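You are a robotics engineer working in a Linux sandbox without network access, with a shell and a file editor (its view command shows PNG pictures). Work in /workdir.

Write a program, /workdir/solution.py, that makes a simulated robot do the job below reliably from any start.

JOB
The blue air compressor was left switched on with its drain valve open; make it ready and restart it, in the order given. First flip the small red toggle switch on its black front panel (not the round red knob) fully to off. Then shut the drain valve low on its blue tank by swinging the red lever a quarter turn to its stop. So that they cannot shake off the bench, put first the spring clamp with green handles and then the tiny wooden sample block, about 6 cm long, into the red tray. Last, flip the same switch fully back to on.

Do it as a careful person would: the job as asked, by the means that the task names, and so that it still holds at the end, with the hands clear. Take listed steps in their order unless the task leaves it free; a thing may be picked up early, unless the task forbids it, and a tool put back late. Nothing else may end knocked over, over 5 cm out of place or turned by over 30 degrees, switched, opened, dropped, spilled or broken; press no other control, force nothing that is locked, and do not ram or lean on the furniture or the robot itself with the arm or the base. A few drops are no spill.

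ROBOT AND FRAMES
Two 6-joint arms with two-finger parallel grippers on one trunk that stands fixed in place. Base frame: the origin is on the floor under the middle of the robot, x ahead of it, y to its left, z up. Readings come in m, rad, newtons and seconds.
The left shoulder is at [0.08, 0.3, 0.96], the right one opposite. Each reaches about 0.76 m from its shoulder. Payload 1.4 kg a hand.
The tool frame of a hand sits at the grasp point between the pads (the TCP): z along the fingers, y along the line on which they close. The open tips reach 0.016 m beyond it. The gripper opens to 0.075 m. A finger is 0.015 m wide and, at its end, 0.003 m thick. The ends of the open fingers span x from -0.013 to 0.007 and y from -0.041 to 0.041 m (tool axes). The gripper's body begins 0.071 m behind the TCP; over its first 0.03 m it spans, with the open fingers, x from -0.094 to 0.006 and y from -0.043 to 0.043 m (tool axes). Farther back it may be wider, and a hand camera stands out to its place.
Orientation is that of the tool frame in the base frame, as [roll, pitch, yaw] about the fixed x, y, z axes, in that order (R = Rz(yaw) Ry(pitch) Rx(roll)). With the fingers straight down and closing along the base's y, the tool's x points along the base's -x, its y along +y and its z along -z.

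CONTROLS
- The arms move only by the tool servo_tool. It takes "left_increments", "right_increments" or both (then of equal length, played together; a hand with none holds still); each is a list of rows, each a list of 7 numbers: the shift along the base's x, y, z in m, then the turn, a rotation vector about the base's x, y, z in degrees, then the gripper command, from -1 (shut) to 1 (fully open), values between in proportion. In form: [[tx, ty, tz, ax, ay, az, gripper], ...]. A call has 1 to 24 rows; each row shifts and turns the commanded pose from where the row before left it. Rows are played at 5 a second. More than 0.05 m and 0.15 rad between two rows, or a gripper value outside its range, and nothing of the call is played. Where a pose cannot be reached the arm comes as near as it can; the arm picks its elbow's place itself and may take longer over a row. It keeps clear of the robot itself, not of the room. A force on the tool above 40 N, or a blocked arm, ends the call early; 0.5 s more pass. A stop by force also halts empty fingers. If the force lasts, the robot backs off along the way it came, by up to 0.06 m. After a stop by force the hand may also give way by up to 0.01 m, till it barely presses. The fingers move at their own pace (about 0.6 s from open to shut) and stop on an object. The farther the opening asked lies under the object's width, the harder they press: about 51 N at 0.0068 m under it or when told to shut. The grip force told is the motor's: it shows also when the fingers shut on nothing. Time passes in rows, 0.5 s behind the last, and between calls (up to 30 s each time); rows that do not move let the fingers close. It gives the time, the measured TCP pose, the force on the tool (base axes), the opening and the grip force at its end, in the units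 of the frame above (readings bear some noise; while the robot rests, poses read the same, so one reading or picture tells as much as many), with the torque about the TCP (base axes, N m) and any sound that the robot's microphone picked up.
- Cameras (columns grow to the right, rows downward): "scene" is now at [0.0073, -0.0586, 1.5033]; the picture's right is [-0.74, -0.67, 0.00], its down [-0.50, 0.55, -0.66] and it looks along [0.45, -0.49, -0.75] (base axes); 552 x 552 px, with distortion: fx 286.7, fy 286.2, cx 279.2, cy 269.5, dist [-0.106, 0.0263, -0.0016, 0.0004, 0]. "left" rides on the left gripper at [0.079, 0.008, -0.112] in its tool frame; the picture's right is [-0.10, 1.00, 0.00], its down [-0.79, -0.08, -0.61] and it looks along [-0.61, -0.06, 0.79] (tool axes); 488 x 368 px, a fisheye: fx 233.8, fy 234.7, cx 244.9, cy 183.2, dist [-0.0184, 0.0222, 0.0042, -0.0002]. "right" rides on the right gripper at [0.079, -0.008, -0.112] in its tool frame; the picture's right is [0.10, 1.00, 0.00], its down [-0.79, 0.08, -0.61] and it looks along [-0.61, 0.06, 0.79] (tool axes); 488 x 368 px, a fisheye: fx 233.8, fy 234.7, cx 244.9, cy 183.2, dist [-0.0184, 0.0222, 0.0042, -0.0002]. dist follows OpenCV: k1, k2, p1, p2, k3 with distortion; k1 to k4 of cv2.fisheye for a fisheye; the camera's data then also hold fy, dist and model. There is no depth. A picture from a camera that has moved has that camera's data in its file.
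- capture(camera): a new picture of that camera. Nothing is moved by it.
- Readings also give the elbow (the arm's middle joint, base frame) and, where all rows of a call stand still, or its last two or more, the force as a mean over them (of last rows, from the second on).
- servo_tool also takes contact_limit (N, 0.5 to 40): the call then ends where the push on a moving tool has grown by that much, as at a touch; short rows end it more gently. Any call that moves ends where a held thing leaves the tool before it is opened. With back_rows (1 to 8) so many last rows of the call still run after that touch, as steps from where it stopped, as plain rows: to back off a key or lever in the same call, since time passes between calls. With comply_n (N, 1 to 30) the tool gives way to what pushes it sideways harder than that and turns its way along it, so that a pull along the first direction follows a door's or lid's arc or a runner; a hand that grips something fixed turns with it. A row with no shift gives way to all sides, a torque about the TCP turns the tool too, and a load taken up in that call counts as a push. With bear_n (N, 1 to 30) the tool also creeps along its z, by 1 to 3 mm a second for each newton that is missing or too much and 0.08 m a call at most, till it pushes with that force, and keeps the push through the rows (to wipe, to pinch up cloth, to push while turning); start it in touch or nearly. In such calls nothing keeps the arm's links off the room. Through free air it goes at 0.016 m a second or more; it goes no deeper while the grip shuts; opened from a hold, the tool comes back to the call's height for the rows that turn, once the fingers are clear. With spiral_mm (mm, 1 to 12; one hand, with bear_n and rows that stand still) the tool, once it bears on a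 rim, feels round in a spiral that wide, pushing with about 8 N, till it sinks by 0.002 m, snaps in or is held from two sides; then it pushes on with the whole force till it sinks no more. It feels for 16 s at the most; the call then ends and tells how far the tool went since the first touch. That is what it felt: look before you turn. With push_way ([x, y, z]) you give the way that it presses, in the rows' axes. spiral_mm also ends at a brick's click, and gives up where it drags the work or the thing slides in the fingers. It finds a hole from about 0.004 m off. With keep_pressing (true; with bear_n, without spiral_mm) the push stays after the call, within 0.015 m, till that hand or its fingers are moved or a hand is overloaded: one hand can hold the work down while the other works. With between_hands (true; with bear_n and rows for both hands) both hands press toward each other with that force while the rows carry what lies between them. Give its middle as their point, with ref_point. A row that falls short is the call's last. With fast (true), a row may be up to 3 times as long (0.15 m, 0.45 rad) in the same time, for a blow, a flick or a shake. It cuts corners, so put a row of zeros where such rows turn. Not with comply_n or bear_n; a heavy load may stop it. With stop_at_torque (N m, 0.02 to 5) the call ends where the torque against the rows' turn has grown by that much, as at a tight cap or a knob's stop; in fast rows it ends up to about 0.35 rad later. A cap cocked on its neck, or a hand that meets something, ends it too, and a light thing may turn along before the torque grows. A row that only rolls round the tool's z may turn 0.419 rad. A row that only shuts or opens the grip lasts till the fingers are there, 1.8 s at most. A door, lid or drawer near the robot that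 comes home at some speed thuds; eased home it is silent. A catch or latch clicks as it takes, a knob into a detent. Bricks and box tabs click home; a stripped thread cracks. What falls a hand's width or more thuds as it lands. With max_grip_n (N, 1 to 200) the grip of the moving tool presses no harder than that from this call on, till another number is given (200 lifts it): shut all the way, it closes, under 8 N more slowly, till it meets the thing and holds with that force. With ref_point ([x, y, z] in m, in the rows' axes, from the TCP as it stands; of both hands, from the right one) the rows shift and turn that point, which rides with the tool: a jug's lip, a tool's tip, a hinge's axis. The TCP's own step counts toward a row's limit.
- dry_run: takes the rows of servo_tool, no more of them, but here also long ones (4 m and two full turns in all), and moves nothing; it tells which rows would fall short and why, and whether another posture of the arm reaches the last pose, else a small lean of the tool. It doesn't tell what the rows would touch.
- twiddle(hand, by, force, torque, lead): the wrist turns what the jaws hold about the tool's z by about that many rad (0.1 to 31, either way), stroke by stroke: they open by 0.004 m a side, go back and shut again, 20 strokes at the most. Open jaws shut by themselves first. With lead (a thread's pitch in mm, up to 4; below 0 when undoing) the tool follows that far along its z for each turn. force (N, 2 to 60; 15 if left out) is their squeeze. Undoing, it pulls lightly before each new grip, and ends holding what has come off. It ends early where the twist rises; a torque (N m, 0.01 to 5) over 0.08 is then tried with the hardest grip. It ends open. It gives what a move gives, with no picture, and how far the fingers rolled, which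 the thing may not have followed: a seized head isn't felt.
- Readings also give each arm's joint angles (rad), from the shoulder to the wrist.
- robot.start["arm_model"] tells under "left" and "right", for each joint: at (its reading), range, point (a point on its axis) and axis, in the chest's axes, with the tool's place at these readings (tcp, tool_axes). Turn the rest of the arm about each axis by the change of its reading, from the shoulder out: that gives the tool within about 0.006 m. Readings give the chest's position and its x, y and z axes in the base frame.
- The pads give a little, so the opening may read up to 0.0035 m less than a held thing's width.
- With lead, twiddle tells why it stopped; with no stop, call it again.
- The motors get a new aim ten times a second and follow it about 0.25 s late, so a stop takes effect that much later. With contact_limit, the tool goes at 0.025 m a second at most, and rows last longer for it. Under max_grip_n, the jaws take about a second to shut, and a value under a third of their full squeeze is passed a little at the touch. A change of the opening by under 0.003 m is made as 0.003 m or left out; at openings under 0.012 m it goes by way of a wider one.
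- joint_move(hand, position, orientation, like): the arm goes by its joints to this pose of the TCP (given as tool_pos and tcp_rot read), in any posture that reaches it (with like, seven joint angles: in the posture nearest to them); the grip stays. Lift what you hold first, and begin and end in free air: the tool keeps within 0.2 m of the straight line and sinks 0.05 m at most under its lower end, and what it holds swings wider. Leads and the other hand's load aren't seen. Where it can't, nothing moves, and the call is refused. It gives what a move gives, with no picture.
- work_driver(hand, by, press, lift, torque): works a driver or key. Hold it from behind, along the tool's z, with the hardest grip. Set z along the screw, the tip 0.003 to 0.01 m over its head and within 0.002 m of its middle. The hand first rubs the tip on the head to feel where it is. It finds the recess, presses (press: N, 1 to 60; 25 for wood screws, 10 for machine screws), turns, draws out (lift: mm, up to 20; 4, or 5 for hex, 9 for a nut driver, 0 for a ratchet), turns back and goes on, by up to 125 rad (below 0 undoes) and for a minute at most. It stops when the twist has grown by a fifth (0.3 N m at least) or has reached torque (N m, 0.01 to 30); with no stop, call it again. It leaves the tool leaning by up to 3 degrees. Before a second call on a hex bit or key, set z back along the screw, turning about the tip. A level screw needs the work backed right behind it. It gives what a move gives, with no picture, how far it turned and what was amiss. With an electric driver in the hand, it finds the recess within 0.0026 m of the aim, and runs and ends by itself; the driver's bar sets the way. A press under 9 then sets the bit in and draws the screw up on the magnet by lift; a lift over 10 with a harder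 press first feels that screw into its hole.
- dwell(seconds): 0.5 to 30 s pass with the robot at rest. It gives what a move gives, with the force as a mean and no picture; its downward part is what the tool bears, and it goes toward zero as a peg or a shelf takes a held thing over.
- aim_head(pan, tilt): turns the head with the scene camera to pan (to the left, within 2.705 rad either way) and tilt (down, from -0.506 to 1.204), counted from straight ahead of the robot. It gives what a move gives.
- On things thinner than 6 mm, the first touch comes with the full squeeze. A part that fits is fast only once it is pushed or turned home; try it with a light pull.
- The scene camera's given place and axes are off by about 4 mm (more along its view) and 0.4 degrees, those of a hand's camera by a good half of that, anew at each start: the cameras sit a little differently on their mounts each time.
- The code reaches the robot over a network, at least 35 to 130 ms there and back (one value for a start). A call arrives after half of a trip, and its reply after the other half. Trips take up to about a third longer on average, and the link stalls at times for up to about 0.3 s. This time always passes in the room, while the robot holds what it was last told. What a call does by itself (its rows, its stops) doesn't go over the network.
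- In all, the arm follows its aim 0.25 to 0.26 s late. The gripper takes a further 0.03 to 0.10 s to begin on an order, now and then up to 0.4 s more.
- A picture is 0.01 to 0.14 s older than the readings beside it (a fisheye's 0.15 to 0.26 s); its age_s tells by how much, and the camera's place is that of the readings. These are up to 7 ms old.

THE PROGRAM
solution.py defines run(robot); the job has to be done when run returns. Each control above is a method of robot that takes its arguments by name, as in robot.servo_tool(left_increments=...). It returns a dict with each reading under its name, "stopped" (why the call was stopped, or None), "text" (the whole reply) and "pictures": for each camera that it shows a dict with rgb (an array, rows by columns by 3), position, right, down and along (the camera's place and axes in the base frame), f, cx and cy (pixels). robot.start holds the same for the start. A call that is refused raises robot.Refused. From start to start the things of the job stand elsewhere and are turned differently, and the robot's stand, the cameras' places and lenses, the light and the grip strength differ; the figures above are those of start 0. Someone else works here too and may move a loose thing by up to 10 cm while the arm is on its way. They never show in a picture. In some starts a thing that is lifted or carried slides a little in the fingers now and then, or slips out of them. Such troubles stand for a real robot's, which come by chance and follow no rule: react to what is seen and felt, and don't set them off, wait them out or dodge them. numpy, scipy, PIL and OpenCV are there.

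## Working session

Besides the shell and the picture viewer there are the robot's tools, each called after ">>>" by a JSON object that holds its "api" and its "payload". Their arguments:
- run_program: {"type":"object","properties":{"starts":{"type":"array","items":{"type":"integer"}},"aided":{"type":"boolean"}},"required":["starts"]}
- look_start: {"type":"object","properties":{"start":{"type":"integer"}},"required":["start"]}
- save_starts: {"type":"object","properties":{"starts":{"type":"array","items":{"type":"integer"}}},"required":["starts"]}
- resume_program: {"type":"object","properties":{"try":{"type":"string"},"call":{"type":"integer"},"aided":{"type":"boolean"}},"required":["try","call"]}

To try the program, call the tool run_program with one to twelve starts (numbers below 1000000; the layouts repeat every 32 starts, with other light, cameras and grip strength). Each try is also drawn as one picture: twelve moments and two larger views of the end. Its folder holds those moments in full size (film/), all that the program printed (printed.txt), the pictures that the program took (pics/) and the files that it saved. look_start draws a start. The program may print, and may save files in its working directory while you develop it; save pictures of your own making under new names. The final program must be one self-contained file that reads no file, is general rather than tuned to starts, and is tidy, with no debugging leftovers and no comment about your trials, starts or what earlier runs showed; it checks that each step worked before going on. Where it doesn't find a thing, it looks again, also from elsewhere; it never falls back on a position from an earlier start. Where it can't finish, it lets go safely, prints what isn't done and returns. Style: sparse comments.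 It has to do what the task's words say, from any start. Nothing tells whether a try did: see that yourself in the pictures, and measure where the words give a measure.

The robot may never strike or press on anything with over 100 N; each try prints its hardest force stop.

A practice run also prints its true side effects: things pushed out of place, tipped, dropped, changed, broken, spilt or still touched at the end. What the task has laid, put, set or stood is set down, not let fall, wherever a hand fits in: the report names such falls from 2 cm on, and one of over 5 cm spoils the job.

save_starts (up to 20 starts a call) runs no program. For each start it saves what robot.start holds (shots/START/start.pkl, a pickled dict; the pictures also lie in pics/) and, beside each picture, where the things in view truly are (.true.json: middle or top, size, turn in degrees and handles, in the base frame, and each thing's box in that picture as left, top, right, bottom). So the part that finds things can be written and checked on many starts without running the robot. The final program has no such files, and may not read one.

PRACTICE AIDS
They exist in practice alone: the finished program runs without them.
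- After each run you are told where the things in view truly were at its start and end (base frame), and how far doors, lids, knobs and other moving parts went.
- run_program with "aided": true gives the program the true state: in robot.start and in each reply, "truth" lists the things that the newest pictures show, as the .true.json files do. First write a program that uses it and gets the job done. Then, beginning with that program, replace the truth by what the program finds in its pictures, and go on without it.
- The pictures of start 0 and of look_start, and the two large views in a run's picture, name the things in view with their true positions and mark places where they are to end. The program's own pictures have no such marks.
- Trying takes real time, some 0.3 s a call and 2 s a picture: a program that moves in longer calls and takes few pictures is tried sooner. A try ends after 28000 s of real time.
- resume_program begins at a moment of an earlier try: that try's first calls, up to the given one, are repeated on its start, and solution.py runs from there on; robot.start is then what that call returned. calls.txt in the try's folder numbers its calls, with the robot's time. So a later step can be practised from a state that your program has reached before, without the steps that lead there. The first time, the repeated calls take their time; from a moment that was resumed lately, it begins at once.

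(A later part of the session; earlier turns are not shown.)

```bash
cd /workdir && cat dev/parts/00_head.py dev/parts/10_kin.py dev/parts/20_shapes.py
```

```text
"""Switch the compressor off, shut its drain valve, clear clamp and block into the tray, switch it on."""
import copy
import itertools
from typing import NamedTuple

import cv2
import numpy as np
from scipy.optimize import least_squares
from scipy.spatial.transform import Rotation

UP = np.array([0.0, 0.0, 1.0])
DEG = np.pi / 180
BENCH = 0.88


def rot(axis, angle):
    """Rotation matrices about a base axis (0, 1, 2) for an array of angles."""
    angle = np.asarray(angle, float)
    c, s = np.cos(angle), np.sin(angle)
    i, j = (axis + 1) % 3, (axis + 2) % 3
    R = np.zeros(angle.shape + (3, 3))
    R[..., axis, axis] = 1
    R[..., i, i], R[..., i, j], R[..., j, i], R[..., j, j] = c, -s, s, c
    return R


def apply(R, v):
    return np.einsum('...ij,...j->...i', R, v)


def wrap(a, period=2 * np.pi):
    return (a + period / 2) % period - period / 2


LEVEL = rot(1, np.pi / 2)


def tool_rot(yaw, pitch, roll=0.0):
    """Fingers along `yaw`, `pitch` below the horizon; at roll 0 the camera is under them."""
    return rot(2, yaw) @ rot(1, pitch) @ LEVEL @ rot(2, roll)


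class Chain:
    """Closed-form kinematics. Angles: pan, shoulder, elbow, wrist pitch, wrist yaw, roll."""

    def __init__(self, model, chest):
        moving = [i for i, (lo, hi) in enumerate(model['range']) if hi > lo]
        point = np.array(model['point'])[moving] + chest
        axis = np.array(model['axis'])[moving]
        tcp, R = np.array(model['tcp']) + chest, np.array(model['tool_axes']).T
        wrist = point[5] + axis[5] * ((point[4] - point[5]) @ axis[5])
        self.base = np.r_[point[0, :2], point[1, 2]]
        self.links = np.linalg.norm(np.diff([self.base, *point[1:4], wrist], axis=0), axis=1)
        self.offset = R.T @ (tcp - wrist)
        q = self.ik(tcp, R)[0]
        side = rot(2, q[0])[:, 1]
        own = [UP, side, side, side, (rot(2, q[0]) @ rot(1, q[1:4].sum()))[:, 0], R[:, 2]]
        sign = np.sign((axis * own).sum(1))
        span = np.array(model['range'])[moving] - np.array(model['at'])[moving][:, None]
        self.low, self.high = np.sort(q[:, None] + sign[:, None] * span, axis=1).T
        self.low[2] = 0.0

    def ik(self, p, R):
        """Joint angles, and how far the pose lies beyond the stretched arm."""
        a1, a2, a3, a4 = self.links
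        w = p - apply(R, self.offset) - self.base
        pan = np.arctan2(w[..., 1], w[..., 0])
        M = rot(2, -pan) @ R
        lean = np.arctan2(M[..., 0, 2], M[..., 2, 2]) % (2 * np.pi)
        yaw = -np.arcsin(np.clip(M[..., 1, 2], -1, 1))
        roll = np.arctan2(M[..., 1, 0], M[..., 1, 1])
        r = np.hypot(w[..., 0], w[..., 1]) - a1 - a4 * np.sin(lean)
        h = w[..., 2] - a4 * np.cos(lean)
        d = np.hypot(r, h)
        elbow = np.arccos(np.clip((d * d - a2 * a2 - a3 * a3) / (2 * a2 * a3), -1, 1))
        shoulder = np.arctan2(r, h) - np.arctan2(a3 * np.sin(elbow), a2 + a3 * np.cos(elbow))
        return np.stack([pan, shoulder, elbow, lean - shoulder - elbow, yaw, roll], -1), d - a2 - a3

    def joints(self, q):
        """Places of shoulder, elbow and the two wrist joints."""
        lean = np.cumsum(q[..., 1:4], -1)
        r = self.links[0] + np.cumsum(self.links[1:] * np.sin(lean), -1)
        h = np.cumsum(self.links[1:] * np.cos(lean), -1)
        r = np.concatenate([np.full_like(r[..., :1], self.links[0]), r], -1)
        h = np.concatenate([np.zeros_like(h[..., :1]), h], -1)
        return self.base + np.stack([r * np.cos(q[..., :1]), r * np.sin(q[..., :1]), h], -1)

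    def fk(self, q):
        R = rot(2, q[..., 0]) @ rot(1, q[..., 1:4].sum(-1)) @ rot(0, q[..., 4]) @ rot(2, q[..., 5])
        return self.joints(q)[..., 3, :] + apply(R, self.offset), R


# Shapes: lists of (colour channel, corners of a convex part), nearest part first. Heights count from the bench top.

def box(x, y, z):
    return np.array(list(itertools.product(x, y, z)), float)


def prism(outline, heights):
    return np.array([(x, y, z) for x, y in outline for z in heights], float)


def ring(x, y, z, radius, n=20):
    t = np.arange(n) * 2 * np.pi / n
    return np.stack([np.full(n, x), y + radius * np.cos(t), z + radius * np.sin(t)], -1)


def rounded(hx, hy, radius):
    return [(sx * (hx - radius + radius * np.cos(t)), sy * (hy - radius + radius * np.sin(t)))
            for sx in (-1, 1) for sy in (-1, 1) for t in np.linspace(0, np.pi / 2, 4)]


def placed(points, pose):
    return points @ rot(2, pose[2]).T + [pose[0], pose[1], BENCH]


def shifted(p, R, old, new):
    """A hand pose that keeps its place to a thing which goes from one pose to another."""
    turn = rot(2, new[2] - old[2])
    return apply(turn, p - [*old[:2], 0]) + [*new[:2], 0], turn @ R


# The compressor's frame lies under the middle of its panel, x into it. The switch's angle counts upward,
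# the lever's from shut (pointing right) to open (upright).
SWITCH_PIVOT = np.array([0.0, -0.09, 0.178])
VALVE_PIVOT = np.array([-0.008, -0.06, 0.052])
SWITCH_THROW = 24 * DEG
PADDLE = box((-0.025, -0.0035), (-0.0068, 0.0068), (-0.0035, 0.0035))
LEVER = box((-0.0039, 0.0039), (-0.0432, 0.0048), (-0.0062, 0.0062))
KNOB = np.vstack([ring(0, 0, 0.178, 0.019), ring(-0.006, 0, 0.178, 0.019),
                  box((-0.02, 0), (-0.002, 0.002), (-0.0187, 0.0187)) @ rot(0, 45 * DEG).T + [0, 0, 0.178]])
GAUGES = [ring(-0.0112, y, 0.2402, 0.0203) for y in (-0.06, 0.06)]
HOUSING = np.array([(x, y, z + 0.2225) for x in (0.006, 0.144) for y, z in rounded(0.123, 0.0605, 0.01)])
TANK_X, TANK_Z, TANK_R, TANK_HALF, TANK_CAP = 0.079, 0.091, 0.0606, 0.1187, 0.0525
TANK = np.array([(TANK_X + TANK_R * np.cos(b) * np.cos(a), side * (TANK_HALF + TANK_CAP * np.sin(b)),
                  TANK_Z + TANK_R * np.cos(b) * np.sin(a))
                 for side in (-1, 1) for b in np.linspace(0, 1.45, 7) for a in np.arange(32) * np.pi / 16])


def compressor_shape(switch, lever):
    return [('red', PADDLE @ rot(1, switch).T + SWITCH_PIVOT), ('red', LEVER @ rot(0, -lever).T + VALVE_PIVOT),
            ('red', KNOB), ('bright', GAUGES[0]), ('bright', GAUGES[1]), (None, HOUSING), ('blue', TANK)]


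TRAY_HALF, TRAY_FLOOR_HALF, TRAY_TOP, TRAY_FLOOR = (0.1237, 0.0886), (0.1173, 0.0831), 0.06, 0.004
TRAY = [('red', np.vstack([prism(rounded(*TRAY_HALF, 0.016), (TRAY_TOP - 0.005, TRAY_TOP)),
                           prism(rounded(*TRAY_FLOOR_HALF, 0.012), (0.0,))]))]

# The clamp's frame lies at its pivot, x toward the jaws.
CLAMP = [('dark', prism([(x, s * y) for x, y in ((-0.001, 0.019), (0.037, 0.022), (0.062, 0.008)) for s in (-1, 1)],
                        (0.001, 0.019)))]
CLAMP += [('green', prism([(0, s * 0.010), (0, s * 0.020), (-0.086, s * 0.035), (-0.085, s * 0.043)], (0.002, 0.018)))
          for s in (-1, 1)]

BLOCK_SIZE = (0.06, 0.03, 0.019)


def block_shape(length, width, height):
    top = box((-length / 2, length / 2), (-width / 2, width / 2), (height,))
    return [('pale', top), ('shade', np.vstack([top, top * [1, 1, 0]]))]


TIMBER = [('brown', box((-0.08, 0.08), (-0.019, 0.019), (0, 0.089)))]


TIP = np.array([0.0, 0.0, 0.016])


def hand_parts(opening):
    """Convex parts of a hand in its tool frame: two fingers, body, motor, camera, camera bracket."""
    stations = ((0.016, -0.010, 0.003), (-0.005, -0.022, 0.006), (-0.055, -0.08, 0.022), (-0.085, -0.08, 0.022))
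    finger = np.vstack([box((back, 0.007), (opening / 2, opening / 2 + thick), (z,)) for z, back, thick in stations])
    return [finger, finger * [1, -1, 1], box((-0.094, 0.006), (-0.045, 0.045), (-0.1, -0.071)),
            box((-0.072, -0.016), (-0.028, 0.028), (-0.18, -0.1)), box((0.074, 0.102), (-0.018, 0.018), (-0.138, -0.11)),
            box((-0.016, 0.074), (-0.008, 0.008), (-0.13, -0.12))]
```

```bash
cd /workdir && cat dev/parts/30_vision.py dev/parts/40_room.py
```

```text
# Vision: shapes are laid over a picture and moved until their outlines sit on colour edges.

class View:
    """A picture with its camera. `hidden` marks the pixels that cannot show the bench."""

    def __init__(self, picture):
        self.rgb = picture['rgb']
        self.p = np.array(picture['position'], float)
        self.R = Rotation.from_matrix(np.array([picture[k] for k in ('right', 'down', 'along')]).T).as_matrix()
        self.f, self.c = np.array([picture['f'], picture['fy']]), np.array([picture['cx'], picture['cy']])
        self.k, self.fisheye = np.array(picture['dist'], float), picture['model'] == 'fisheye'
        self.hidden = np.zeros(self.rgb.shape[:2], np.uint8)
        self.maps = colour_maps(self.rgb)
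        if self.fisheye:
            v, u = np.indices(self.hidden.shape)
            radius = np.hypot(u - self.c[0], v - self.c[1]).astype(int)
            lit = np.bincount(radius.ravel(), self.rgb.max(2).ravel()) / np.maximum(np.bincount(radius.ravel()), 1)
            self.hidden[radius > np.nonzero(lit > 25)[0].max(initial=0) - 10] = 1

    def project(self, points):
        Q, k = (points - self.p) @ self.R, self.k
        if self.fisheye:
            r = np.hypot(Q[..., 0], Q[..., 1]) + 1e-12
            t = np.minimum(np.arctan2(r, Q[..., 2]), 1.7)
            return Q[..., :2] * (t * np.polyval([*k[::-1], 1], t * t) / r)[..., None] * self.f + self.c
        x, y = np.moveaxis(Q[..., :2] / np.maximum(Q[..., 2:], 1e-3), -1, 0)
        r2 = np.minimum(x * x + y * y, 4.0)
        g = 1 + r2 * (k[0] + r2 * (k[1] + r2 * k[4]))
        return np.stack([x * g + 2 * k[2] * x * y + k[3] * (r2 + 2 * x * x),
                         y * g + k[2] * (r2 + 2 * y * y) + 2 * k[3] * x * y], -1) * self.f + self.c

    def moved(self, p, R):
        view = copy.copy(self)
        view.p, view.R = p, R
        return view

    def cover(self, mask, points, margin):
        uv = np.clip(self.project(points), -3000, 3000).astype(np.int32)
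        hull = cv2.convexHull(uv)
        cv2.fillConvexPoly(mask, hull, 1)
        cv2.polylines(mask, [hull], True, 1, 2 * margin + 1)

    def sees(self, points):
        return sample(self.hidden.astype(np.float32), self.project(points), 1.0) < 0.01

    def onto_level(self, points, z):
        ray = points - self.p
        return (self.p + ray * ((z - self.p[2]) / np.minimum(ray[..., 2], -1e-6))[..., None])[..., :2]


def colour_maps(rgb):
    """Channels scaled so that a step of 1 is a clear edge of the thing they are named for."""
    r, g, b = np.moveaxis(cv2.GaussianBlur(rgb.astype(np.float32), (0, 0), 0.7), -1, 0)
    total = r + g + b + 30
    light = np.log(total)
    return {'red': np.clip(np.minimum(r - 2 * g + b, r - b) / total, 0, None) / 0.11,
            'green': np.clip(np.minimum(g - r, g - b) / total + 0.04, 0, None) / 0.09,
            'blue': np.clip(np.minimum(b - r, 2 * (g - r)) / total + 0.04, 0, None) / 0.12,
            'bright': light / 0.5, 'dark': -light / 0.4, 'pale': np.log(b + 10) / 0.12,
            'shade': -light / 0.2, 'brown': np.log((r + 10) / (b + 10) / total ** 0.5) / 0.3}


def sample(image, uv, outside=0.0):
    flat = uv.reshape(-1, uv.shape[-2], 2).astype(np.float32)
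    return cv2.remap(image, flat[..., 0], flat[..., 1], cv2.INTER_LINEAR, borderValue=outside).reshape(uv.shape[:-1])


def inside(polygon, points):
    edge = np.roll(polygon, -1, 0) - polygon
    rel = points[:, None] - polygon
    return (edge[:, 0] * rel[..., 1] - edge[:, 1] * rel[..., 0] > 0).all(1)


class Outline:
    """Points along the silhouettes of a shape's parts, each a mix of two corners."""

    def __init__(self, view, shape, step):
        corners = np.vstack([c for _, c in shape])
        axis = corners.mean(0) - view.p
        axis /= np.linalg.norm(axis)
        across = np.cross(axis, view.R[:, 1])
        across /= -np.linalg.norm(across)
        ray = corners - view.p
        flat = ray @ np.stack([across, np.cross(axis, across)], -1) / np.maximum(ray @ axis, 1e-3)[:, None]
        uv = view.project(corners)
        pieces, fronts, first = [], [], 0
        for part, (channel, own) in enumerate(shape):
            a = first + cv2.convexHull(flat[first:first + len(own)].astype(np.float32), returnPoints=False)[:, 0]
            b, first = np.roll(a, -1), first + len(own)
            ends = np.r_[0, np.cumsum(np.linalg.norm(uv[a] - uv[b], axis=1) + 1e-6)]
            n = int(np.clip(ends[-1] / step, 12, 120))
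            at = (np.arange(n) + 0.5) * ends[-1] / n
            k = np.searchsorted(ends, at) - 1
            t = (at - ends[k]) / np.diff(ends)[k]
            points = corners[a[k]] + t[:, None] * (corners[b[k]] - corners[a[k]]) - view.p
            points = points @ np.stack([across, np.cross(axis, across)], -1) / np.maximum(points @ axis, 1e-3)[:, None]
            points += 0.02 * (points - flat[a].mean(0)) * (1 if channel != 'shade' else -1)
            keep = np.full(n, channel is not None)
            for front in fronts:
                keep &= ~inside(front, points)
            fronts.append(flat[a])
            pieces.append((np.full(n, part)[keep], a[k][keep], b[k][keep], t[keep]))
        self.part, self.a, self.b, self.t = map(np.concatenate, zip(*pieces))
        self.channels = [channel for channel, _ in shape]

    def points(self, shape, ahead=0.0):
        corners = np.vstack([c for _, c in shape])
        return corners[self.a] + (self.t + ahead)[:, None] * (corners[self.b] - corners[self.a])

    def drawn(self, shape, project):
        """Places and outward normals."""
        uv = project(self.points(shape))
        d = project(self.points(shape, 0.01)) - uv
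        return uv, np.stack([d[:, 1], -d[:, 0]], -1) / (np.linalg.norm(d, axis=1, keepdims=True) + 1e-12)

    def read(self, maps, uv):
        """Each point's own channel at uv (points, n, 2)."""
        values = np.zeros(uv.shape[:-1], np.float32)
        for part in np.unique(self.part):
            values[self.part == part] = sample(maps[self.channels[part]], uv[self.part == part])
        return values

    def contrast(self, maps, hidden, uv, normal, gap):
        """How clear the edge is (-1 to 1) and whether it is in sight, at uv (points, n, 2)."""
        inner, outer = uv - gap * normal[:, None], uv + gap * normal[:, None]
        seen = sample(hidden.astype(np.float32), uv, 1.0) < 0.01
        return np.clip(self.read(maps, inner) - self.read(maps, outer), -1, 1) * seen, seen


def at_pose(shape, pose):
    return [(channel, placed(corners, pose)) for channel, corners in shape]


def blurred(maps, shape, sigma):
    return {c: cv2.GaussianBlur(maps[c], (0, 0), sigma) for c, _ in shape if c}


def grid(reach, step):
    line = np.arange(-int(reach / step), int(reach / step) + 1) * step
    return np.stack(np.meshgrid(line, line), -1).reshape(-1, 2).astype(float)


def match(view, shape):
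    """Per part: the mean clearness of its outline in sight, and the share of the outline that is in sight."""
    outline = Outline(view, shape, 3)
    uv, normal = outline.drawn(shape, view.project)
    value, seen = outline.contrast(view.maps, view.hidden, uv[:, None], normal, 2.0)
    total, count, sight = (np.bincount(outline.part, w, len(shape)) for w in (value[:, 0], None, seen[:, 0]))
    return total / np.maximum(sight, 1), sight / np.maximum(count, 1)


def refine(model, x, mean, sigma, reaches=(7, 5, 3, 2)):
    """Fits x to the edges nearby; model(x) gives (view, shape), and x has a prior (mean, sigma)."""
    x, mean, sigma = (np.array(v, float) for v in (x, mean, sigma))
    for reach in reaches:
        view, shape = model(x)
        outline = Outline(view, shape, 3)
        uv, normal = outline.drawn(shape, view.project)
        along = np.arange(-reach, reach + 0.1, 0.5)
        probes = uv[:, None] + along[:, None] * normal[:, None]
        drop = outline.read(view.maps, probes - normal[:, None]) - outline.read(view.maps, probes + normal[:, None])
        best = np.clip((drop * np.exp(-0.5 * (along / reach) ** 2)).argmax(1), 1, len(along) - 2)
        before, peak, after = (drop[np.arange(len(uv)), best + i] for i in (-1, 0, 1))
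        offset = along[best] + np.clip(0.25 * (before - after) / np.minimum(before - 2 * peak + after, -1e-6), -0.5, 0.5)
        weight = np.clip(peak / 0.5 - 0.3, 0, 1) * (sample(view.hidden.astype(np.float32), probes, 1.0).max(1) < 0.01)
        J = np.zeros((len(uv), len(x)))
        for i, nudge in enumerate(np.eye(len(x)) * 1e-4):
            moved_view, moved = model(x + nudge)
            J[:, i] = ((moved_view.project(outline.points(moved)) - uv) * normal).sum(1) / 1e-4
        step = np.zeros(len(x))
        for scale in (reach, reach / 2, reach / 3, reach / 3):
            w = weight * 0.2 / (1 + ((offset - J @ step) / scale) ** 2) ** 2
            step = np.linalg.solve(J.T @ (w[:, None] * J) + np.diag(sigma ** -2), J.T @ (w * offset) + (mean - x) / sigma ** 2)
        x = x + step
    return x


def search(view, shape, centre, reach, yaws, cell=0.09, pixel=0.003, keep=3):
    """Likely poses (x, y, yaw) of a shape on the bench within `reach` of `centre`, best first."""
    corners = np.vstack([c for _, c in shape])
    level = BENCH + corners[:, 2].mean()
    n = int((reach + cell + 2 * np.abs(corners[:, :2]).max()) / pixel)
    floor = grid(n, 1) * pixel + centre
    source = view.project(np.c_[floor, np.full(len(floor), level)]).reshape(2 * n + 1, -1, 2)
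    maps = blurred({c: sample(view.maps[c], source) for c, _ in shape if c}, shape, 0.8)
    hidden = sample(view.hidden.astype(np.float32), source, 1.0)
    tiles = 2 * int(np.ceil(reach / (2 * cell) - 0.5)) + 1
    shifts, found = grid(reach / tiles / pixel + 0.5, 1), []
    for middle in centre + grid(tiles // 2, 1) * 2 * reach / tiles:
        for yaw in yaws:
            posed = at_pose(shape, (*middle, yaw))
            outline = Outline(view, posed, 0.008 * view.f[0] / np.linalg.norm(np.r_[middle, level] - view.p))
            uv, normal = outline.drawn(posed, lambda P: (view.onto_level(P, level) - centre) / pixel + n)
            value, seen = outline.contrast(maps, hidden, uv[:, None] + shifts, -normal, 1.3)
            score = value.sum(0) / np.maximum(seen.sum(0), 0.8 * len(uv))
            found.append((score.max(), (*(middle + shifts[score.argmax()] * pixel), yaw)))
    poses = []
    for _, pose in sorted(found, reverse=True):
        if len(poses) < keep and all(np.hypot(pose[0] - p[0], pose[1] - p[1]) > 0.02 or
                                     abs(wrap(pose[2] - p[2])) > 0.6 for p in poses):
            poses.append(np.array(pose))
    return poses


def align(views, error, doubt, shape):
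    """The joint error with which a shape of known place roughly covers its image; views(error) gives the View."""
    view, shifts, best = views(error), grid(54, 3), (-np.inf,)
    maps = blurred(view.maps, shape, 2.0)
    for roll, ahead in itertools.product((-4 * DEG, 0, 4 * DEG), (-0.015, 0, 0.015)):
        trial = view.moved(view.p + ahead * view.R[:, 2], view.R @ rot(2, roll))
        outline = Outline(trial, shape, 5)
        uv, normal = outline.drawn(shape, trial.project)
        value = outline.contrast(maps, view.hidden, uv[:, None] + shifts, normal, 3.0)[0]
        k = value.mean(0).argmax()
        if value[:, k].mean() > best[0]:
            clear = value[:, k] > 0.3
            best = value[:, k].mean(), outline.points(shape)[clear], uv[clear] + shifts[k]
    _, points, uv = best
    return least_squares(lambda x: np.r_[0.1 * (views(x).project(points) - uv).ravel(), (x - error) / doubt],
                         error, x_scale=0.01).x


def redness(view, shape, part):
    """Sum over a part's image of how far it is red rather than not."""
    mask = np.zeros_like(view.hidden)
    view.cover(mask, shape[part][1], 0)
    return (np.minimum(view.maps['red'][(mask > 0) & (view.hidden == 0)], 1) - 0.5).sum()


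# Clearance: a hand is a cloud of points, a thing on the bench a few boxes (x, y, z ranges in its own frame).

PADDLE_BOX = ((-0.025, 0.0), (-0.097, -0.083), (0.164, 0.192))
LEVER_BOX = ((-0.012, 0.03), (-0.105, -0.05), (0.04, 0.096))
BOXES = {
    'compressor': [((0.0, 0.15), (-0.125, 0.125), (0.16, 0.37)), ((-0.012, 0.0), (-0.082, 0.082), (0.22, 0.262)),
                   ((-0.022, 0.0), (-0.02, 0.02), (0.158, 0.198)), ((-0.03, 0.0), (0.08, 0.12), (0.15, 0.2)),
                   ((0.019, 0.14), (-0.172, 0.172), (0.0, 0.16)), ((0.006, 0.15), (-0.132, -0.104), (0.0, 0.028)),
                   PADDLE_BOX, LEVER_BOX],
    'tray': [((-0.124, 0.124), sorted((s * 0.081, s * 0.089)), (0.0, TRAY_TOP)) for s in (-1, 1)] +
            [(sorted((s * 0.115, s * 0.124)), (-0.089, 0.089), (0.0, TRAY_TOP)) for s in (-1, 1)],
    'timber': [((-0.08, 0.08), (-0.019, 0.019), (0.0, 0.089))],
    'clamp': [((-0.03, 0.062), (-0.024, 0.024), (0.0, 0.02)), ((-0.087, -0.03), (-0.044, 0.044), (0.0, 0.02))],
    'block': [((-0.03, 0.03), (-0.015, 0.015), (0.0, 0.019))]}
# Unknown things are taken to be low where the work is done, and tall to either side of it.
CLUTTER = 0.06
BOXES['compressor'] += [((-0.6, 0.2), sorted((s * 0.43, s * 1.2)), (0.0, 0.16)) for s in (-1, 1)]
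LINK_RADIUS = 0.05


def lattice(corners, step=0.025):
    """Points over the faces of the box around these corners."""
    low, high = corners.min(0), corners.max(0)
    points = box(*(np.linspace(a, b, int((b - a) / step) + 2) for a, b in zip(low, high)))
    return points[(np.isclose(points, low) | np.isclose(points, high)).any(1)]


def hand_points(opening):
    """The points of the fingers, and those of the rest of the hand."""
    finger, _, *rest = hand_parts(opening)
    stations = finger.reshape(4, 4, 3)
    rings = np.vstack([np.linspace(a, b, 4, endpoint=False) for a, b in zip(stations[:2], stations[1:])])
    finger = np.vstack([rings.reshape(-1, 3), (rings[:, 1] + rings[:, 3]) / 2])
    return np.vstack([finger, finger * [1, -1, 1]]), np.vstack([lattice(part) for part in rest])


def distance(points, poses, without=()):
    """From each point to the nearest box of the things at these poses."""
    nearest = np.full(points.shape[:-1], 1.0, np.float32)
    for name, pose in poses.items():
        if name in without:
            continue
        x, y, z = np.moveaxis(((points - [*pose[:2], BENCH]) @ rot(2, pose[2])).astype(np.float32), -1, 0)
        for ranges in BOXES[name]:
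            if ranges not in without:
                dx, dy, dz = (np.maximum(low - v, v - high) for v, (low, high) in zip((x, y, z), ranges))
                outside = np.sqrt(np.maximum(dx, 0) ** 2 + np.maximum(dy, 0) ** 2 + np.maximum(dz, 0) ** 2)
                nearest = np.minimum(nearest, outside + np.minimum(np.maximum(np.maximum(dx, dy), dz), 0))
    return nearest


def carried(points, p, R):
    return p[..., None, :] + points @ np.swapaxes(R, -1, -2)


def short(value, wanted):
    """By what share a value falls short of what is wanted, squared."""
    return np.maximum(1 - value / wanted, 0) ** 2
```

```bash
cd /workdir && cat dev/parts/50_arm.py dev/parts/60_world.py dev/parts/70_controls.py
```

```text
class Trouble(Exception):
    """A step cannot be done."""


class Arm:
    """One arm. `read` holds its joint readings; `error`, which the hand camera measures, makes them true."""

    FRICTION = np.array([3, 9, 9, 6, 4, 3]) * 1e-3
    STIFFNESS = np.array([80, 80, 80, 10, 10, 10])
    DOUBT = np.array([12, 15, 20, 45, 35, 35]) * 1e-3

    def __init__(self, robot, side):
        self.robot, self.side, self.sign = robot, side, 1 if side == 'left' else -1
        self.chain = Chain(robot.start['arm_model'][side], np.array(robot.start['chest position']))
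        self.error, self.grip, self.load = np.zeros(6), 1.0, np.zeros((0, 3))
        self.note(robot.start)
        self.aim, self.adrift = self.read.copy(), False

    def note(self, reply):
        R = Rotation.from_euler('xyz', reply[self.side + '_tcp_rot']).as_matrix()
        self.read = self.chain.ik(np.array(reply[self.side + '_tool_pos']), R)[0]
        self.width, self.reply = reply[self.side + '_width'], reply
        self.force = np.array(reply[self.side + '_ft_force'])  # dev

    @property
    def q(self):
        return self.read + self.error

    def pose(self):
        return self.chain.fk(self.q)

    def solve(self, p, R):
        """Joint angles for poses, and the angle that is left to the nearest joint limit."""
        q, beyond = self.chain.ik(p, R)
        spare = np.minimum(q - self.error - self.chain.low - [0, 0, 0.25, 0, 0, 0], self.chain.high - q + self.error)
        return q, np.where(beyond > 0, -1.0, spare.min(-1))

    def raised(self, q, height):
        """The shoulder alone lifts the hand: nearly straight up, and within reach from any posture."""
        radius = np.linalg.norm((self.chain.fk(q)[0] - self.chain.base)[..., :2], axis=-1) - self.chain.links[0]
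        return q - (height / radius)[..., None] * np.eye(6)[1]

    def gaps(self, q, opening, poses, without=()):
        """Distance of fingers and of the rest to the things' boxes, and the height of the rest over the bench."""
        p, R = self.chain.fk(q)
        fingers, rest = hand_points(opening)
        fingers, rest = carried(np.vstack([fingers, self.load]), p, R), carried(rest, p, R)
        joints = self.chain.joints(q)
        links = np.stack([joints[..., 1, :] * (1 - t) + joints[..., 2, :] * t for t in (0.0, 0.4, 0.7, 1.0)] +
                         [joints[..., 3, :] + 0.01 * UP], -2)
        return (distance(fingers, poses, without).min(-1),
                np.minimum(distance(rest, poses, without).min(-1), distance(links, poses, without).min(-1) - LINK_RADIUS),
                np.minimum(rest[..., 2].min(-1), links[..., 2].min(-1) - LINK_RADIUS) - BENCH)

    def between(self, knots, step):
        """Joint angles along a path, the TCP going about `step` from one to the next."""
        out = [knots[0]]
        for a, b in zip(knots[:-1], knots[1:]):
            p, R = self.chain.fk(np.linspace(a, b, 9))
            turns = Rotation.from_matrix(R[1:] @ np.swapaxes(R[:-1], 1, 2)).magnitude()
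            length = 8 * max(np.linalg.norm(np.diff(p, axis=0), axis=1).max(), 0.3 * turns.max())
            out += list(np.linspace(a, b, int(length / step) + 2)[1:])
        return np.array(out)

    def play(self, aims, step=0.035, **options):
        """Leads the motors' aim through these readings. False if the robot stopped on the way."""
        aims = np.clip(aims, self.chain.low + [0.01, 0.01, 0.15, 0.01, 0.01, 0.01], self.chain.high - 0.01)
        p, R = self.chain.fk(self.between([self.aim, *aims], step))
        turns = Rotation.from_matrix(R[1:] @ np.swapaxes(R[:-1], 1, 2)).as_rotvec(degrees=True)
        rows = np.c_[np.diff(p, axis=0), turns, np.full(len(turns), self.grip)]
        for part in np.array_split(rows, (len(rows) + 23) // 24):
            reply = self.robot.servo_tool(**{self.side + '_increments': part.tolist()}, **options)
            self.note(reply)
            if reply['stopped']:
                self.aim, self.adrift = self.read.copy(), True
                trace('STOPPED', reply['stopped'])  # dev
                return False
        self.aim = aims[-1]
        return True

    def go(self, *path, step=0.035, within=None):
        """Moves through true joint angles. Each joint is aimed past its goal by what friction holds it back."""
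        path = np.array(path) - self.error
        goal = self.chain.fk(path[-1])
        for attempt in range(5 if within else 1):
            lag = self.aim - self.read
            left = path[-1] - (path[-2] if len(path) > 1 else self.read)
            lead = np.sign(left) * np.maximum(np.abs(lag), self.FRICTION)
            path[-1] += np.where(np.abs(left) > self.FRICTION / 4, lead, lag)
            if not self.play(path, step):
                return False
            p, R = self.chain.fk(self.read)
            miss = np.linalg.norm(p - goal[0]), Rotation.from_matrix(R @ goal[1].T).magnitude()
            trace('  go', self.side[0], attempt, np.round((p - goal[0]) * 1000, 1), '%.1f deg' % (miss[1] / DEG), 'lag', np.round((self.aim - self.read) * 1000), self.force, level=2)  # dev
            if within and miss[0] < within and miss[1] < 12 * within:
                break
            path = self.chain.ik(*goal)[0][None]
        return True

    def press(self, force):
        """Pushes with the fingertips by setting each joint's aim off as far as its stiffness asks."""
        p, R = self.chain.fk(self.read + np.vstack([np.zeros(6), 1e-5 * np.eye(6)]))
        tips = p + R @ TIP
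        self.play([self.read + (tips[1:] - tips[0]) / 1e-5 @ force / self.STIFFNESS], step=0.02)

    def recover(self):
        """After a stop the motors' aim is not known; a move by the joints, in free air, sets it anew."""
        if self.adrift:
            keys = {'position': '_tool_pos', 'orientation': '_tcp_rot', 'like': '_joint angles'}
            try:
                reply = self.robot.joint_move(hand=self.side, **{k: self.reply[self.side + v] for k, v in keys.items()})
            except self.robot.Refused:
                return
            self.aim, self.adrift = self.read.copy(), False
            self.note(reply)

    def draw_back(self, way):
        p, R = self.pose()
        self.go(self.solve(p - way * R[:, 2], R)[0], step=0.02)

    def set_grip(self, width):
        self.grip = float(np.clip(2 * width / 0.075 - 1, -1, 1))

    def open_to(self, width, **options):
        self.set_grip(width)
        self.play([self.aim], **options)

    def travel(self, goal, poses, within=None):
        """Goes to `goal` over the things on the bench, raising both ends of the way as much as is needed."""
        self.recover()
        start, routes = self.q, []
        for up, down in itertools.product((0.0, 0.05, 0.12, 0.22), repeat=2):
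            a, b = self.raised(start, up), self.raised(goal, down)
            for fold in (0.0, 0.5):
                middle = (a + b) / 2 + fold * np.array([0, -1.0, 0.8, 0, 0, 0])
                knots = [start] + [a] * (up > 0) + [middle] * (fold > 0) + [b] * (down > 0) + [goal]
                if (np.array(knots[1:-1]).reshape(-1, 6) > self.chain.high - 0.03).any():
                    continue
                q = self.between(knots, 0.02)
                fingers, rest, height = self.gaps(q, self.width, poses)
                p, R = self.chain.fk(q)
                tips = carried(np.vstack([TIP, self.load]), p, R)[..., 2].min(-1) - BENCH
                away = np.minimum(*(np.linalg.norm((p - end)[:, :2], axis=1) for end in p[[0, -1]]))
                gap = np.minimum(np.minimum(fingers, rest), np.where(away > 0.03, np.minimum(tips, height) - CLUTTER, 1))
                routes.append((short(gap, 0.045).sum() + 0.004 * len(q), gap.min() - min(gap[0], gap[-1], 0.02), knots))
        _, margin, knots = min(routes, key=lambda route: route[0] + 100 * (route[1] < -0.008))
        trace(' travel', self.side, len(knots), 'cost %.2f margin %.3f' % (_, margin), level=2)  # dev
        if margin < -0.008:
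            raise Trouble('no free way for the %s arm' % self.side)
        if not self.go(*knots[1:], within=within):
            raise Trouble('the %s arm was stopped on its way' % self.side)

    def look(self):
        """A picture of the hand camera, as a function that gives its View for any joint error."""
        self.note(self.robot.dwell(seconds=0.5))
        view, read = View(self.robot.capture(camera=self.side)['pictures'][self.side]), self.read
        p, R = self.chain.fk(read)
        for part in hand_parts(self.width)[:3]:
            view.cover(view.hidden, carried(part, p, R), 3)
        place, axes = R.T @ (view.p - p), R.T @ view.R

        def at(error):
            p, R = self.chain.fk(read + error)
            return view.moved(p + R @ place, R @ axes)
        return at

    def hide_in(self, view):
        joints = self.chain.joints(self.q)
        cube = box(*[(-0.045, 0.045)] * 3)
        for a, b in zip(joints[:-1], joints[1:]):
            view.cover(view.hidden, np.vstack([a + cube, b + cube]), 2)
        for part in hand_parts(self.width):
            view.cover(view.hidden, carried(part, *self.pose()), 5)


class World:
    """What is known of the bench: poses (x, y, yaw) of its things and the angles of switch and lever."""

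    def __init__(self, robot):
        self.robot, self.arms = robot, [Arm(robot, side) for side in ('left', 'right')]
        self.poses, self.angles = {}, np.array([SWITCH_THROW, np.pi / 2])

    def employ(self, arm):
        pass

    def look_at_panel(self, arm):
        """Measures the arm's error against the compressor, and reads switch and lever."""
        views, guess = arm.look(), np.r_[0.8 * arm.error, self.poses['compressor'], self.angles]
        doubt = np.r_[arm.DOUBT, 0.002, 0.002, 0.02, 0.4, 0.4]

        def model(x):
            return views(x[:6]), at_pose(compressor_shape(*x[9:]), x[6:9])
        x = np.r_[align(views, arm.error, arm.DOUBT, model(guess)[1]), guess[6:]]
        x = refine(model, x, guess, doubt, (8, 6, 4))
        for part, control in enumerate((SWITCH, VALVE)):
            trials = [np.r_[x[:9 + part], angle, x[10 + part:]] for angle in np.linspace(*control.ends, 13)]
            x = max(trials, key=lambda trial: redness(*model(trial), part))
        guess[9:] = x[9:]
        x = refine(model, x, guess, doubt, (5, 4, 3, 2))
        clear, sight = match(*model(x))
        snap(model(x)[0], [model(x)[1]], 'panel')  # dev
        trace('panel', arm.side, np.round(x[:6] * 1000), 'dp', np.round((arm.chain.fk(arm.read + x[:6])[0] - arm.chain.fk(arm.read)[0]) * 1000), 'angles', np.round(x[9:] / DEG, 1), 'true', now('compressor switch'), now('tank drain valve'), np.round(clear, 1), np.round(sight[:2], 1))  # dev
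        if clear @ sight < 1.2:
            return np.zeros(2, bool)
        read = (clear[:2] > 0.55) & (sight[:2] > 0.4)
        arm.error, self.poses['compressor'], self.angles = x[:6], x[6:9], np.where(read, x[9:], self.angles)
        return read


# The arms are too soft to push switch or lever over, but they twist well: each is pinched and turned about its axis.

class Control(NamedTuple):
    name: str
    part: int
    ends: tuple
    slack: float  # how near to an end it must be seen
    snaps: bool
    pivot: np.ndarray
    axis: tuple
    points: tuple  # where the handle points at angle 0
    radius: float  # where it is pinched
    size: tuple  # its length and width between the pads
    pad: float  # how far beyond the TCP the pads take it
    lead: float  # how far the jaws may be turned ahead of it
    box: tuple
    pitches: range
    rolls: range


SWITCH = Control('switch', 0, (-SWITCH_THROW, SWITCH_THROW), 12 * DEG, True, SWITCH_PIVOT, (0, 1, 0), (-1, 0, 0),
                 0.016, (0.02, 0.007), 0.008, 27 * DEG, PADDLE_BOX, range(-20, 21, 2), range(-95, -84, 5))
VALVE = Control('valve', 1, (0.0, np.pi / 2), 4 * DEG, False, VALVE_PIVOT, (-1, 0, 0), (0, -1, 0),
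                0.019, (0.048, 0.0124), 0.002, 82 * DEG, LEVER_BOX, range(8, 33, 4), range(-112, -69, 6))
STAND_OFF = 0.055


def plan_stroke(world, control, goal, most_lead):
    """The arm, the opening, the turning axis and the poses (p, R) of the best stroke toward `goal`."""
    pose, angle = world.poses['compressor'], np.clip(world.angles[control.part], *control.ends)
    frame, pivot = rot(2, pose[2]), placed(control.pivot, pose)
    along = frame @ Rotation.from_rotvec(angle * np.array(control.axis)).apply(control.points)
    axis = frame @ control.axis * (1 if goal > np.mean(control.ends) else -1)
    yaw, pitch, roll, swivel = np.array(list(itertools.product(
        range(-35, 26, 5), control.pitches, control.rolls, (0, 1)))).T
    R = frame @ tool_rot(yaw * DEG, pitch * DEG, roll * DEG)
    lead = wrap(np.arctan2(-R[..., 1] @ along, R[..., 1] @ np.cross(axis, along)) - 0.7, np.pi) + 0.7
    askew = np.abs(R[..., 1] @ axis)
    keep = (lead > 0) & (lead < most_lead) & (askew < 0.37)
    dislike = 3 * askew ** 2 + (yaw * DEG) ** 2 + 0.2 * swivel
    R, lead, swivel, dislike = (values[keep, None] for values in (R, lead, swivel, dislike))
    opening = min(0.072, np.dot(control.size, [np.sin(lead.max()), np.cos(lead.max())]) + 0.022)
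    turns = np.arange(0, abs(goal - angle) + 0.27, 0.1)
    if control.snaps:  # the squeeze draws the paddle in line with the jaws, and it goes the last bit by itself
        dislike = dislike + 10 * np.maximum(abs(goal - angle) - 0.15 - turns - lead, 0) + turns
    else:
        dislike = dislike + 3 * (turns[-1] - turns)
    swing = Rotation.from_rotvec(turns[:, None] * axis).as_matrix()
    # The handle can swivel between the pads, which lets the fingers keep their heading.
    heading = apply(np.swapaxes(swing @ R, -1, -2), R[..., 2])
    R = swing @ R @ rot(1, swivel * np.arctan2(heading[..., 0], heading[..., 2]))
    p = pivot + control.radius * swing @ along - R @ [-0.002, 0, control.pad]
    best = (np.inf,)
    for arm in world.arms:
        q, spare = arm.solve(p, R)
        back, spare_back = arm.solve(p - STAND_OFF * R[..., 2], R)
        fine = np.cumprod((spare > 0.03) & (spare_back > 0.03), 1) > 0
        fingers, rest, height = np.minimum(*(arm.gaps(j[fine], opening, world.poses, [control.box]) for j in (q, back)))
        cost = np.full(fine.shape, np.inf)
        cost[fine] = np.where((fingers > 0) & (rest > 0.004) & (height > 0.012), 0, np.inf)
        cost[fine] += 3 * short(rest, 0.025) + 2 * short(height, 0.04) + short(fingers, 0.005) + short(spare[fine], 0.2)
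        cost = np.maximum.accumulate(cost, 1) + dislike
        cost[:, :2] = np.inf
        k, last = np.unravel_index(cost.argmin(), cost.shape)
        if cost[k, last] < best[0]:
            best = cost[k, last], arm, opening, axis, p[k, :last + 1], R[k, :last + 1]
            note = 'stroke %s %s from %.0f: cost %.2f ypr %s sw %d lead %.0f turn %.0f open %.3f gaps %s' % (control.name, arm.side, angle / DEG, cost[k, last], np.round(Rotation.from_matrix(frame.T @ R[k, 0] @ LEVEL.T).as_euler('ZYX', degrees=True)), swivel[k, 0], lead[k, 0] / DEG, turns[last] / DEG, opening, np.round(np.min(arm.gaps(q[k, :last + 1], opening, world.poses, [control.box]), 1) * 1000))  # dev
    if best[0] == np.inf:
        raise Trouble('the %s is out of reach' % control.name)
    trace(note)  # dev
    return best[1:]


def twist(arm, stroke, axis, limit):
    """Takes a pinched handle through the stroke's joint angles. True if it would not follow."""
    start = arm.read - stroke[0]
    for before, q in zip(stroke, stroke[1:]):
        moved = arm.play([start + q + np.clip(q - before, -1.3 * arm.FRICTION, 1.3 * arm.FRICTION)], step=0.02)
        behind = Rotation.from_matrix(arm.chain.fk(arm.aim)[1] @ arm.chain.fk(arm.read)[1].T).as_rotvec() @ axis
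        trace('  twist %.3f' % behind, 'width', arm.width, 'lag', np.round((arm.aim - arm.read) * 1000), arm.force)  # dev
        if behind > limit or not moved:
            return True
    return False


def set_control(world, control, goal):
    """Turns a control to one of its ends, stroke by stroke, until the hand camera shows it there."""
    twist_limit, most_lead = 0.125, control.lead
    for _ in range(9):
        angle, planned = world.angles[control.part], world.poses['compressor']
        arm, opening, axis, places, axes = plan_stroke(world, control, goal, most_lead)

        def joints(back=0.0):
            p, R = shifted(places, axes, planned, world.poses['compressor'])
            return arm.solve(p - back * R[..., 2], R)[0]

        def inspect():
            for back in (0.0, 0.03, -0.02):
                if back:
                    arm.go(joints(STAND_OFF + back)[0])
                if world.look_at_panel(arm)[control.part]:
                    return world.angles[control.part]
            raise Trouble('the %s cannot be made out' % control.name)

        world.employ(arm)
        arm.set_grip(opening)
        arm.travel(joints(STAND_OFF)[0], world.poses)
        if abs(inspect() - angle) > 0.3:
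            if abs(world.angles[control.part] - goal) < control.slack:
                return
            continue
        arm.go(joints(0.028)[0], within=0.002)
        world.look_at_panel(arm)
        arm.go(joints(0.028)[0], within=0.002)
        arm.go(joints()[0], step=0.012, within=0.002)
        arm.open_to(0.0, max_grip_n=200)
        trace('pinched', arm.width, 'force', arm.force)  # dev
        first = arm.pose()[1]
        stalled = arm.width > 0.003 and twist(arm, joints(), axis, twist_limit)
        turned = Rotation.from_matrix(arm.pose()[1] @ first.T).as_rotvec() @ axis
        arm.play([arm.read])
        arm.open_to(min(arm.width + 0.018, opening))
        if control.snaps:
            arm.draw_back(0.006)
            arm.press(3.5 * np.sign(goal) * UP)
            trace('pressed', np.round((arm.aim - arm.read) * 1000), arm.force)  # dev
            arm.play([arm.read])
        arm.draw_back(0.045)
        arm.recover()
        arm.go(joints(STAND_OFF)[0])
        world.angles[control.part] = goal if control.snaps else max(angle - turned, goal)
        if abs(inspect() - goal) < control.slack:
            return
        twist_limit = min(twist_limit + 0.03 * stalled, 0.2)
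        most_lead = max(most_lead - 0.15 * control.snaps, 0.15)
    raise Trouble('the %s did not get to its stop' % control.name)
```

```bash
cd /workdir && cat dev/harness.py dev/lib.py dev/build.py dev/t3.py dev/exp5.py dev/t7.py
```

```text
import pickle, time
np.set_printoptions(precision=3, suppress=True, linewidth=170)
VERBOSE = 1
STATE = {'truth': {}, 't': 0.0, 'n': 0, 'pic': 0, 'log': []}


def trace(*a, level=1):
    line = '[%3d %5.1f] ' % (STATE['n'], STATE['t']) + ' '.join(str(x) for x in a)
    with open('trace.txt', 'a') as f:
        f.write(line + '\n')
    if level <= VERBOSE - 1:
        print(line)


def true_poses(T):
    o = {}
    if 'tank drain valve' in T:
        v = T['tank drain valve']; yaw = np.arctan2(-v['axis'][1], -v['axis'][0]); o['compressor'] = np.r_[np.array(v['pivot'][:2]) + rot(2, yaw)[:2, :2] @ [0.005, 0.06], yaw]
    for k, n in (('tray', 'reject tray'), ('block', 'oak sample'), ('timber', 'newel block')):
        if n in T: o[k] = np.r_[T[n]['centre'][:2], T[n]['yaw'] * DEG]
    if 'spring clamp' in T:
        t = T['spring clamp']; y = t['yaw'] * DEG; o['clamp'] = np.r_[np.array(t['centre'][:2]) - rot(2, y)[:2, :2] @ [-0.0129, 0.0218], y]
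    return o


def now(name):
    return STATE['truth'].get(name, {}).get('now')


def snap(view, shapes, tag):
    im = view.rgb[:, :, ::-1].copy()
    im[view.hidden > 0] = (im[view.hidden > 0] * 0.8 + [30, 0, 30]).astype(np.uint8)
    for sh in shapes:
        o = Outline(view, sh, 3); uv, n = o.drawn(sh, view.project)
        for p in uv[::2]:
            if np.abs(p).max() < 2000: cv2.circle(im, tuple((p * 16).astype(int)), 10, (0, 255, 255), -1, cv2.LINE_AA, 4)
    cv2.imwrite('fit_%03d_%s.jpg' % (STATE['n'], tag), im, [cv2.IMWRITE_JPEG_QUALITY, 92])


class Spy:
    def __init__(self, robot):
        self._r, self.start, self.Refused = robot, robot.start, robot.Refused
        self._see(robot.start)

    def _see(self, r):
        for t in r.get('truth') or []: STATE['truth'][t['name']] = t
        STATE['t'] = r.get('t', STATE['t'])

    def __getattr__(self, name):
        f = getattr(self._r, name)
        def call(**kw):
            r = f(**kw); STATE['n'] += 1; self._see(r)
            extra = {k: v for k, v in r.items() if not (k.startswith(('left', 'right', 'chest', 'head')) or k in ('t', 'text', 'truth', 'pictures', 'stopped'))}
            if extra or r.get('stopped'): trace('   !', name, extra, r.get('stopped'), level=2)
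            STATE['log'].append((name, {k: v for k, v in kw.items()}, {k: v for k, v in r.items() if k != 'pictures'}))
            return r
        return call


def spied(run):
    def go(robot):
        try:
            run(Spy(robot))
        finally:
            pickle.dump(STATE['log'], open('log.pkl', 'wb'))
    return go
import glob,sys,os,pickle,json,time
_src=''.join(open(f).read() for f in sorted(glob.glob('/workdir/dev/parts/*.py')))
open('/tmp/_all.py','w').write(_src)
exec(compile(_src,'/tmp/_all.py','exec'))
np.set_printoptions(precision=3,suppress=True,linewidth=170)
sys.path.insert(0,'/workdir/dev')
from tab import truth
def start(i): return pickle.load(open(f'/workdir/shots/{i}/start.pkl','rb'))
def loadpic(path):
    pic=json.load(open(path+'.json')); pic['rgb']=cv2.imread(path+'.png')[:,:,::-1].copy(); return pic
def trace(*a,level=1):
    if level<=VERB: print(*a)
VERB=1
def true_poses(T):
    if isinstance(T,list): T={t['name']:t for t in T}
    o={}
    if 'tank drain valve' in T:
        v=T['tank drain valve']; yaw=np.arctan2(-v['axis'][1],-v['axis'][0]); o['compressor']=np.r_[np.array(v['pivot'][:2])+rot(2,yaw)[:2,:2]@[0.005,0.06],yaw]
    for k,n in (('tray','reject tray'),('block','oak sample'),('timber','newel block')):
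        if n in T: o[k]=np.r_[T[n]['centre'][:2],T[n]['yaw']*DEG]
    if 'spring clamp' in T:
        t=T['spring clamp']; y=t['yaw']*DEG; o['clamp']=np.r_[np.array(t['centre'][:2])-rot(2,y)[:2,:2]@[-0.0129,0.0218],y]
    return o
def draw(view,shapes,sc=2,hid=True):
    im=view.rgb[:,:,::-1].copy()
    if hid: im[view.hidden>0]=(im[view.hidden>0]*0.7+[50,0,50]).astype(np.uint8)
    im=cv2.resize(im,None,fx=sc,fy=sc,interpolation=cv2.INTER_CUBIC)
    for sh in shapes:
        o=Outline(view,sh,3); uv,n=o.drawn(sh,view.project)
        for p in uv:
            if np.abs(p).max()<2000: cv2.circle(im,tuple(((p+.5)*sc*16-8).astype(int)),10,(0,255,255),-1,cv2.LINE_AA,4)
    return im
def tile(ims,cols,path):
    H=max(i.shape[0] for i in ims); W=max(i.shape[1] for i in ims); M=np.zeros(((len(ims)+cols-1)//cols*H,cols*W,3),np.uint8)
    for k,i in enumerate(ims): M[k//cols*H:k//cols*H+i.shape[0],k%cols*W:k%cols*W+i.shape[1]]=i
    cv2.imwrite(path,M)
import sys,glob,re
src=''.join(open(f).read() for f in sorted(glob.glob('/workdir/dev/parts/*.py')))
if sys.argv[1:]==['final']:
    src=''.join(l for l in src.splitlines(True) if not l.rstrip().endswith('# dev'))
else:
    src+=open('/workdir/dev/harness.py').read()
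    for f in sys.argv[1:]: src+='\n\n'+open(f).read()
    src+='\n\nrun = spied(run)\n'
open('/workdir/solution.py','w').write(src); compile(src,'solution.py','exec'); print(len(src.splitlines()),'lines')
from lib import *
S={'compressor':compressor_shape(SWITCH_THROW,np.pi/2),'tray':TRAY,'clamp':CLAMP,'block':block_shape(*BLOCK_SIZE),'timber':TIMBER}
for i in range(0,32):
    v=View(start(i)['pictures']['scene']); P=true_poses(truth(i)); c=P['compressor']; out=[]; t0=time.time()
    mid=placed(np.array([-0.24,0,0]),c)[:2]
    for n,sh in S.items():
        if n not in P: continue
        per=np.pi if n in('tray','block','timber') else 2*np.pi
        if n=='compressor': cands=search(v,sh,c[:2]+[0.02,-0.02],0.06,c[2]+np.arange(-52,60,8)*DEG,pixel=0.005)
        else: cands=search(v,sh,mid,0.3,np.arange(0,per,10*DEG),cell=0.1,pixel=0.005 if n in('tray','timber') else 0.003)
        R=[]
        for p in cands:
            x=refine(lambda x:(v,at_pose(sh,x)),p,p,[0.05,0.05,0.5],(4,3,2,2)); q,s=match(v,at_pose(sh,x)); R.append((q@s/max(s.sum(),0.8*sum(1 for a in sh if a[0])),x))
        R.sort(key=lambda r:-r[0]); q,x=R[0]; e=x-P[n]
        wrong=[r[0] for r in R if np.hypot(*(r[1]-P[n])[:2])>0.025]
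        out.append('%s %.2f/%.2f %3.0f %3.0f %3.0f'%(n[:2],q,max(wrong,default=0),e[0]*1000,e[1]*1000,wrap(e[2],per)/DEG))
    print(i,' | '.join(out),'%.1fs'%(time.time()-t0))
def run(robot):
    w = World(robot); w.poses = true_poses(STATE['truth'])
    for arm in w.arms:
        p, R = arm.pose(); arm.go(arm.solve(p + [0, 0, max(0, 0.98 - p[2])], R)[0])
    def employ(arm):
        for o in w.arms:
            if o is not arm: o.travel(np.array([o.sign * 0.6, -0.1, 1.9, 0.6, 0, 0]), w.poses)
    w.employ = employ
    set_control(w, SWITCH, -SWITCH_THROW)
    set_control(w, VALVE, 0.0)
    set_control(w, SWITCH, SWITCH_THROW)
    arm = w.arms[0]; r = STATE['log'][-2][2]
    arm.aim = arm.aim + 0.03
    r = robot.joint_move(hand='left', position=r['left_tool_pos'], orientation=r['left_tcp_rot'], like=r['left_joint angles']); r0 = arm.read.copy(); arm.note(r); arm.aim = r0.copy()
    trace('jm', np.round((arm.read - r0) * 1000), r['text'][-200:])
    for d in (0.015, 0.015, -0.015, -0.015, -0.015, -0.015):
        arm.play([arm.aim - d * np.array([1, 1, -1, 1, 1, 1])]); trace('after', np.round((arm.aim - r0) * 1000), np.round((arm.aim - arm.read) * 1000))
from lib import *
import lib
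class Fake:
    def __init__(s,i): s.start=start(i)
def world(i):
    w=World(Fake(i)); w.poses=true_poses(truth(i)); return w
if __name__=='__main__':
  for i in (1,3,9,16,19,0,30):
    w=world(i); print('start',i); t0=time.time()
    for ctl,angs,goal in ((SWITCH,[24],-24),(SWITCH,[-24],24),(VALVE,[90,55,20],0)):
        for a in angs:
            w.angles[ctl.part]=a*DEG
            try: plan_stroke(w,ctl,goal*DEG,ctl.lead)
            except Trouble as e: print(e,a)
    print('%.1fs'%(time.time()-t0))
```

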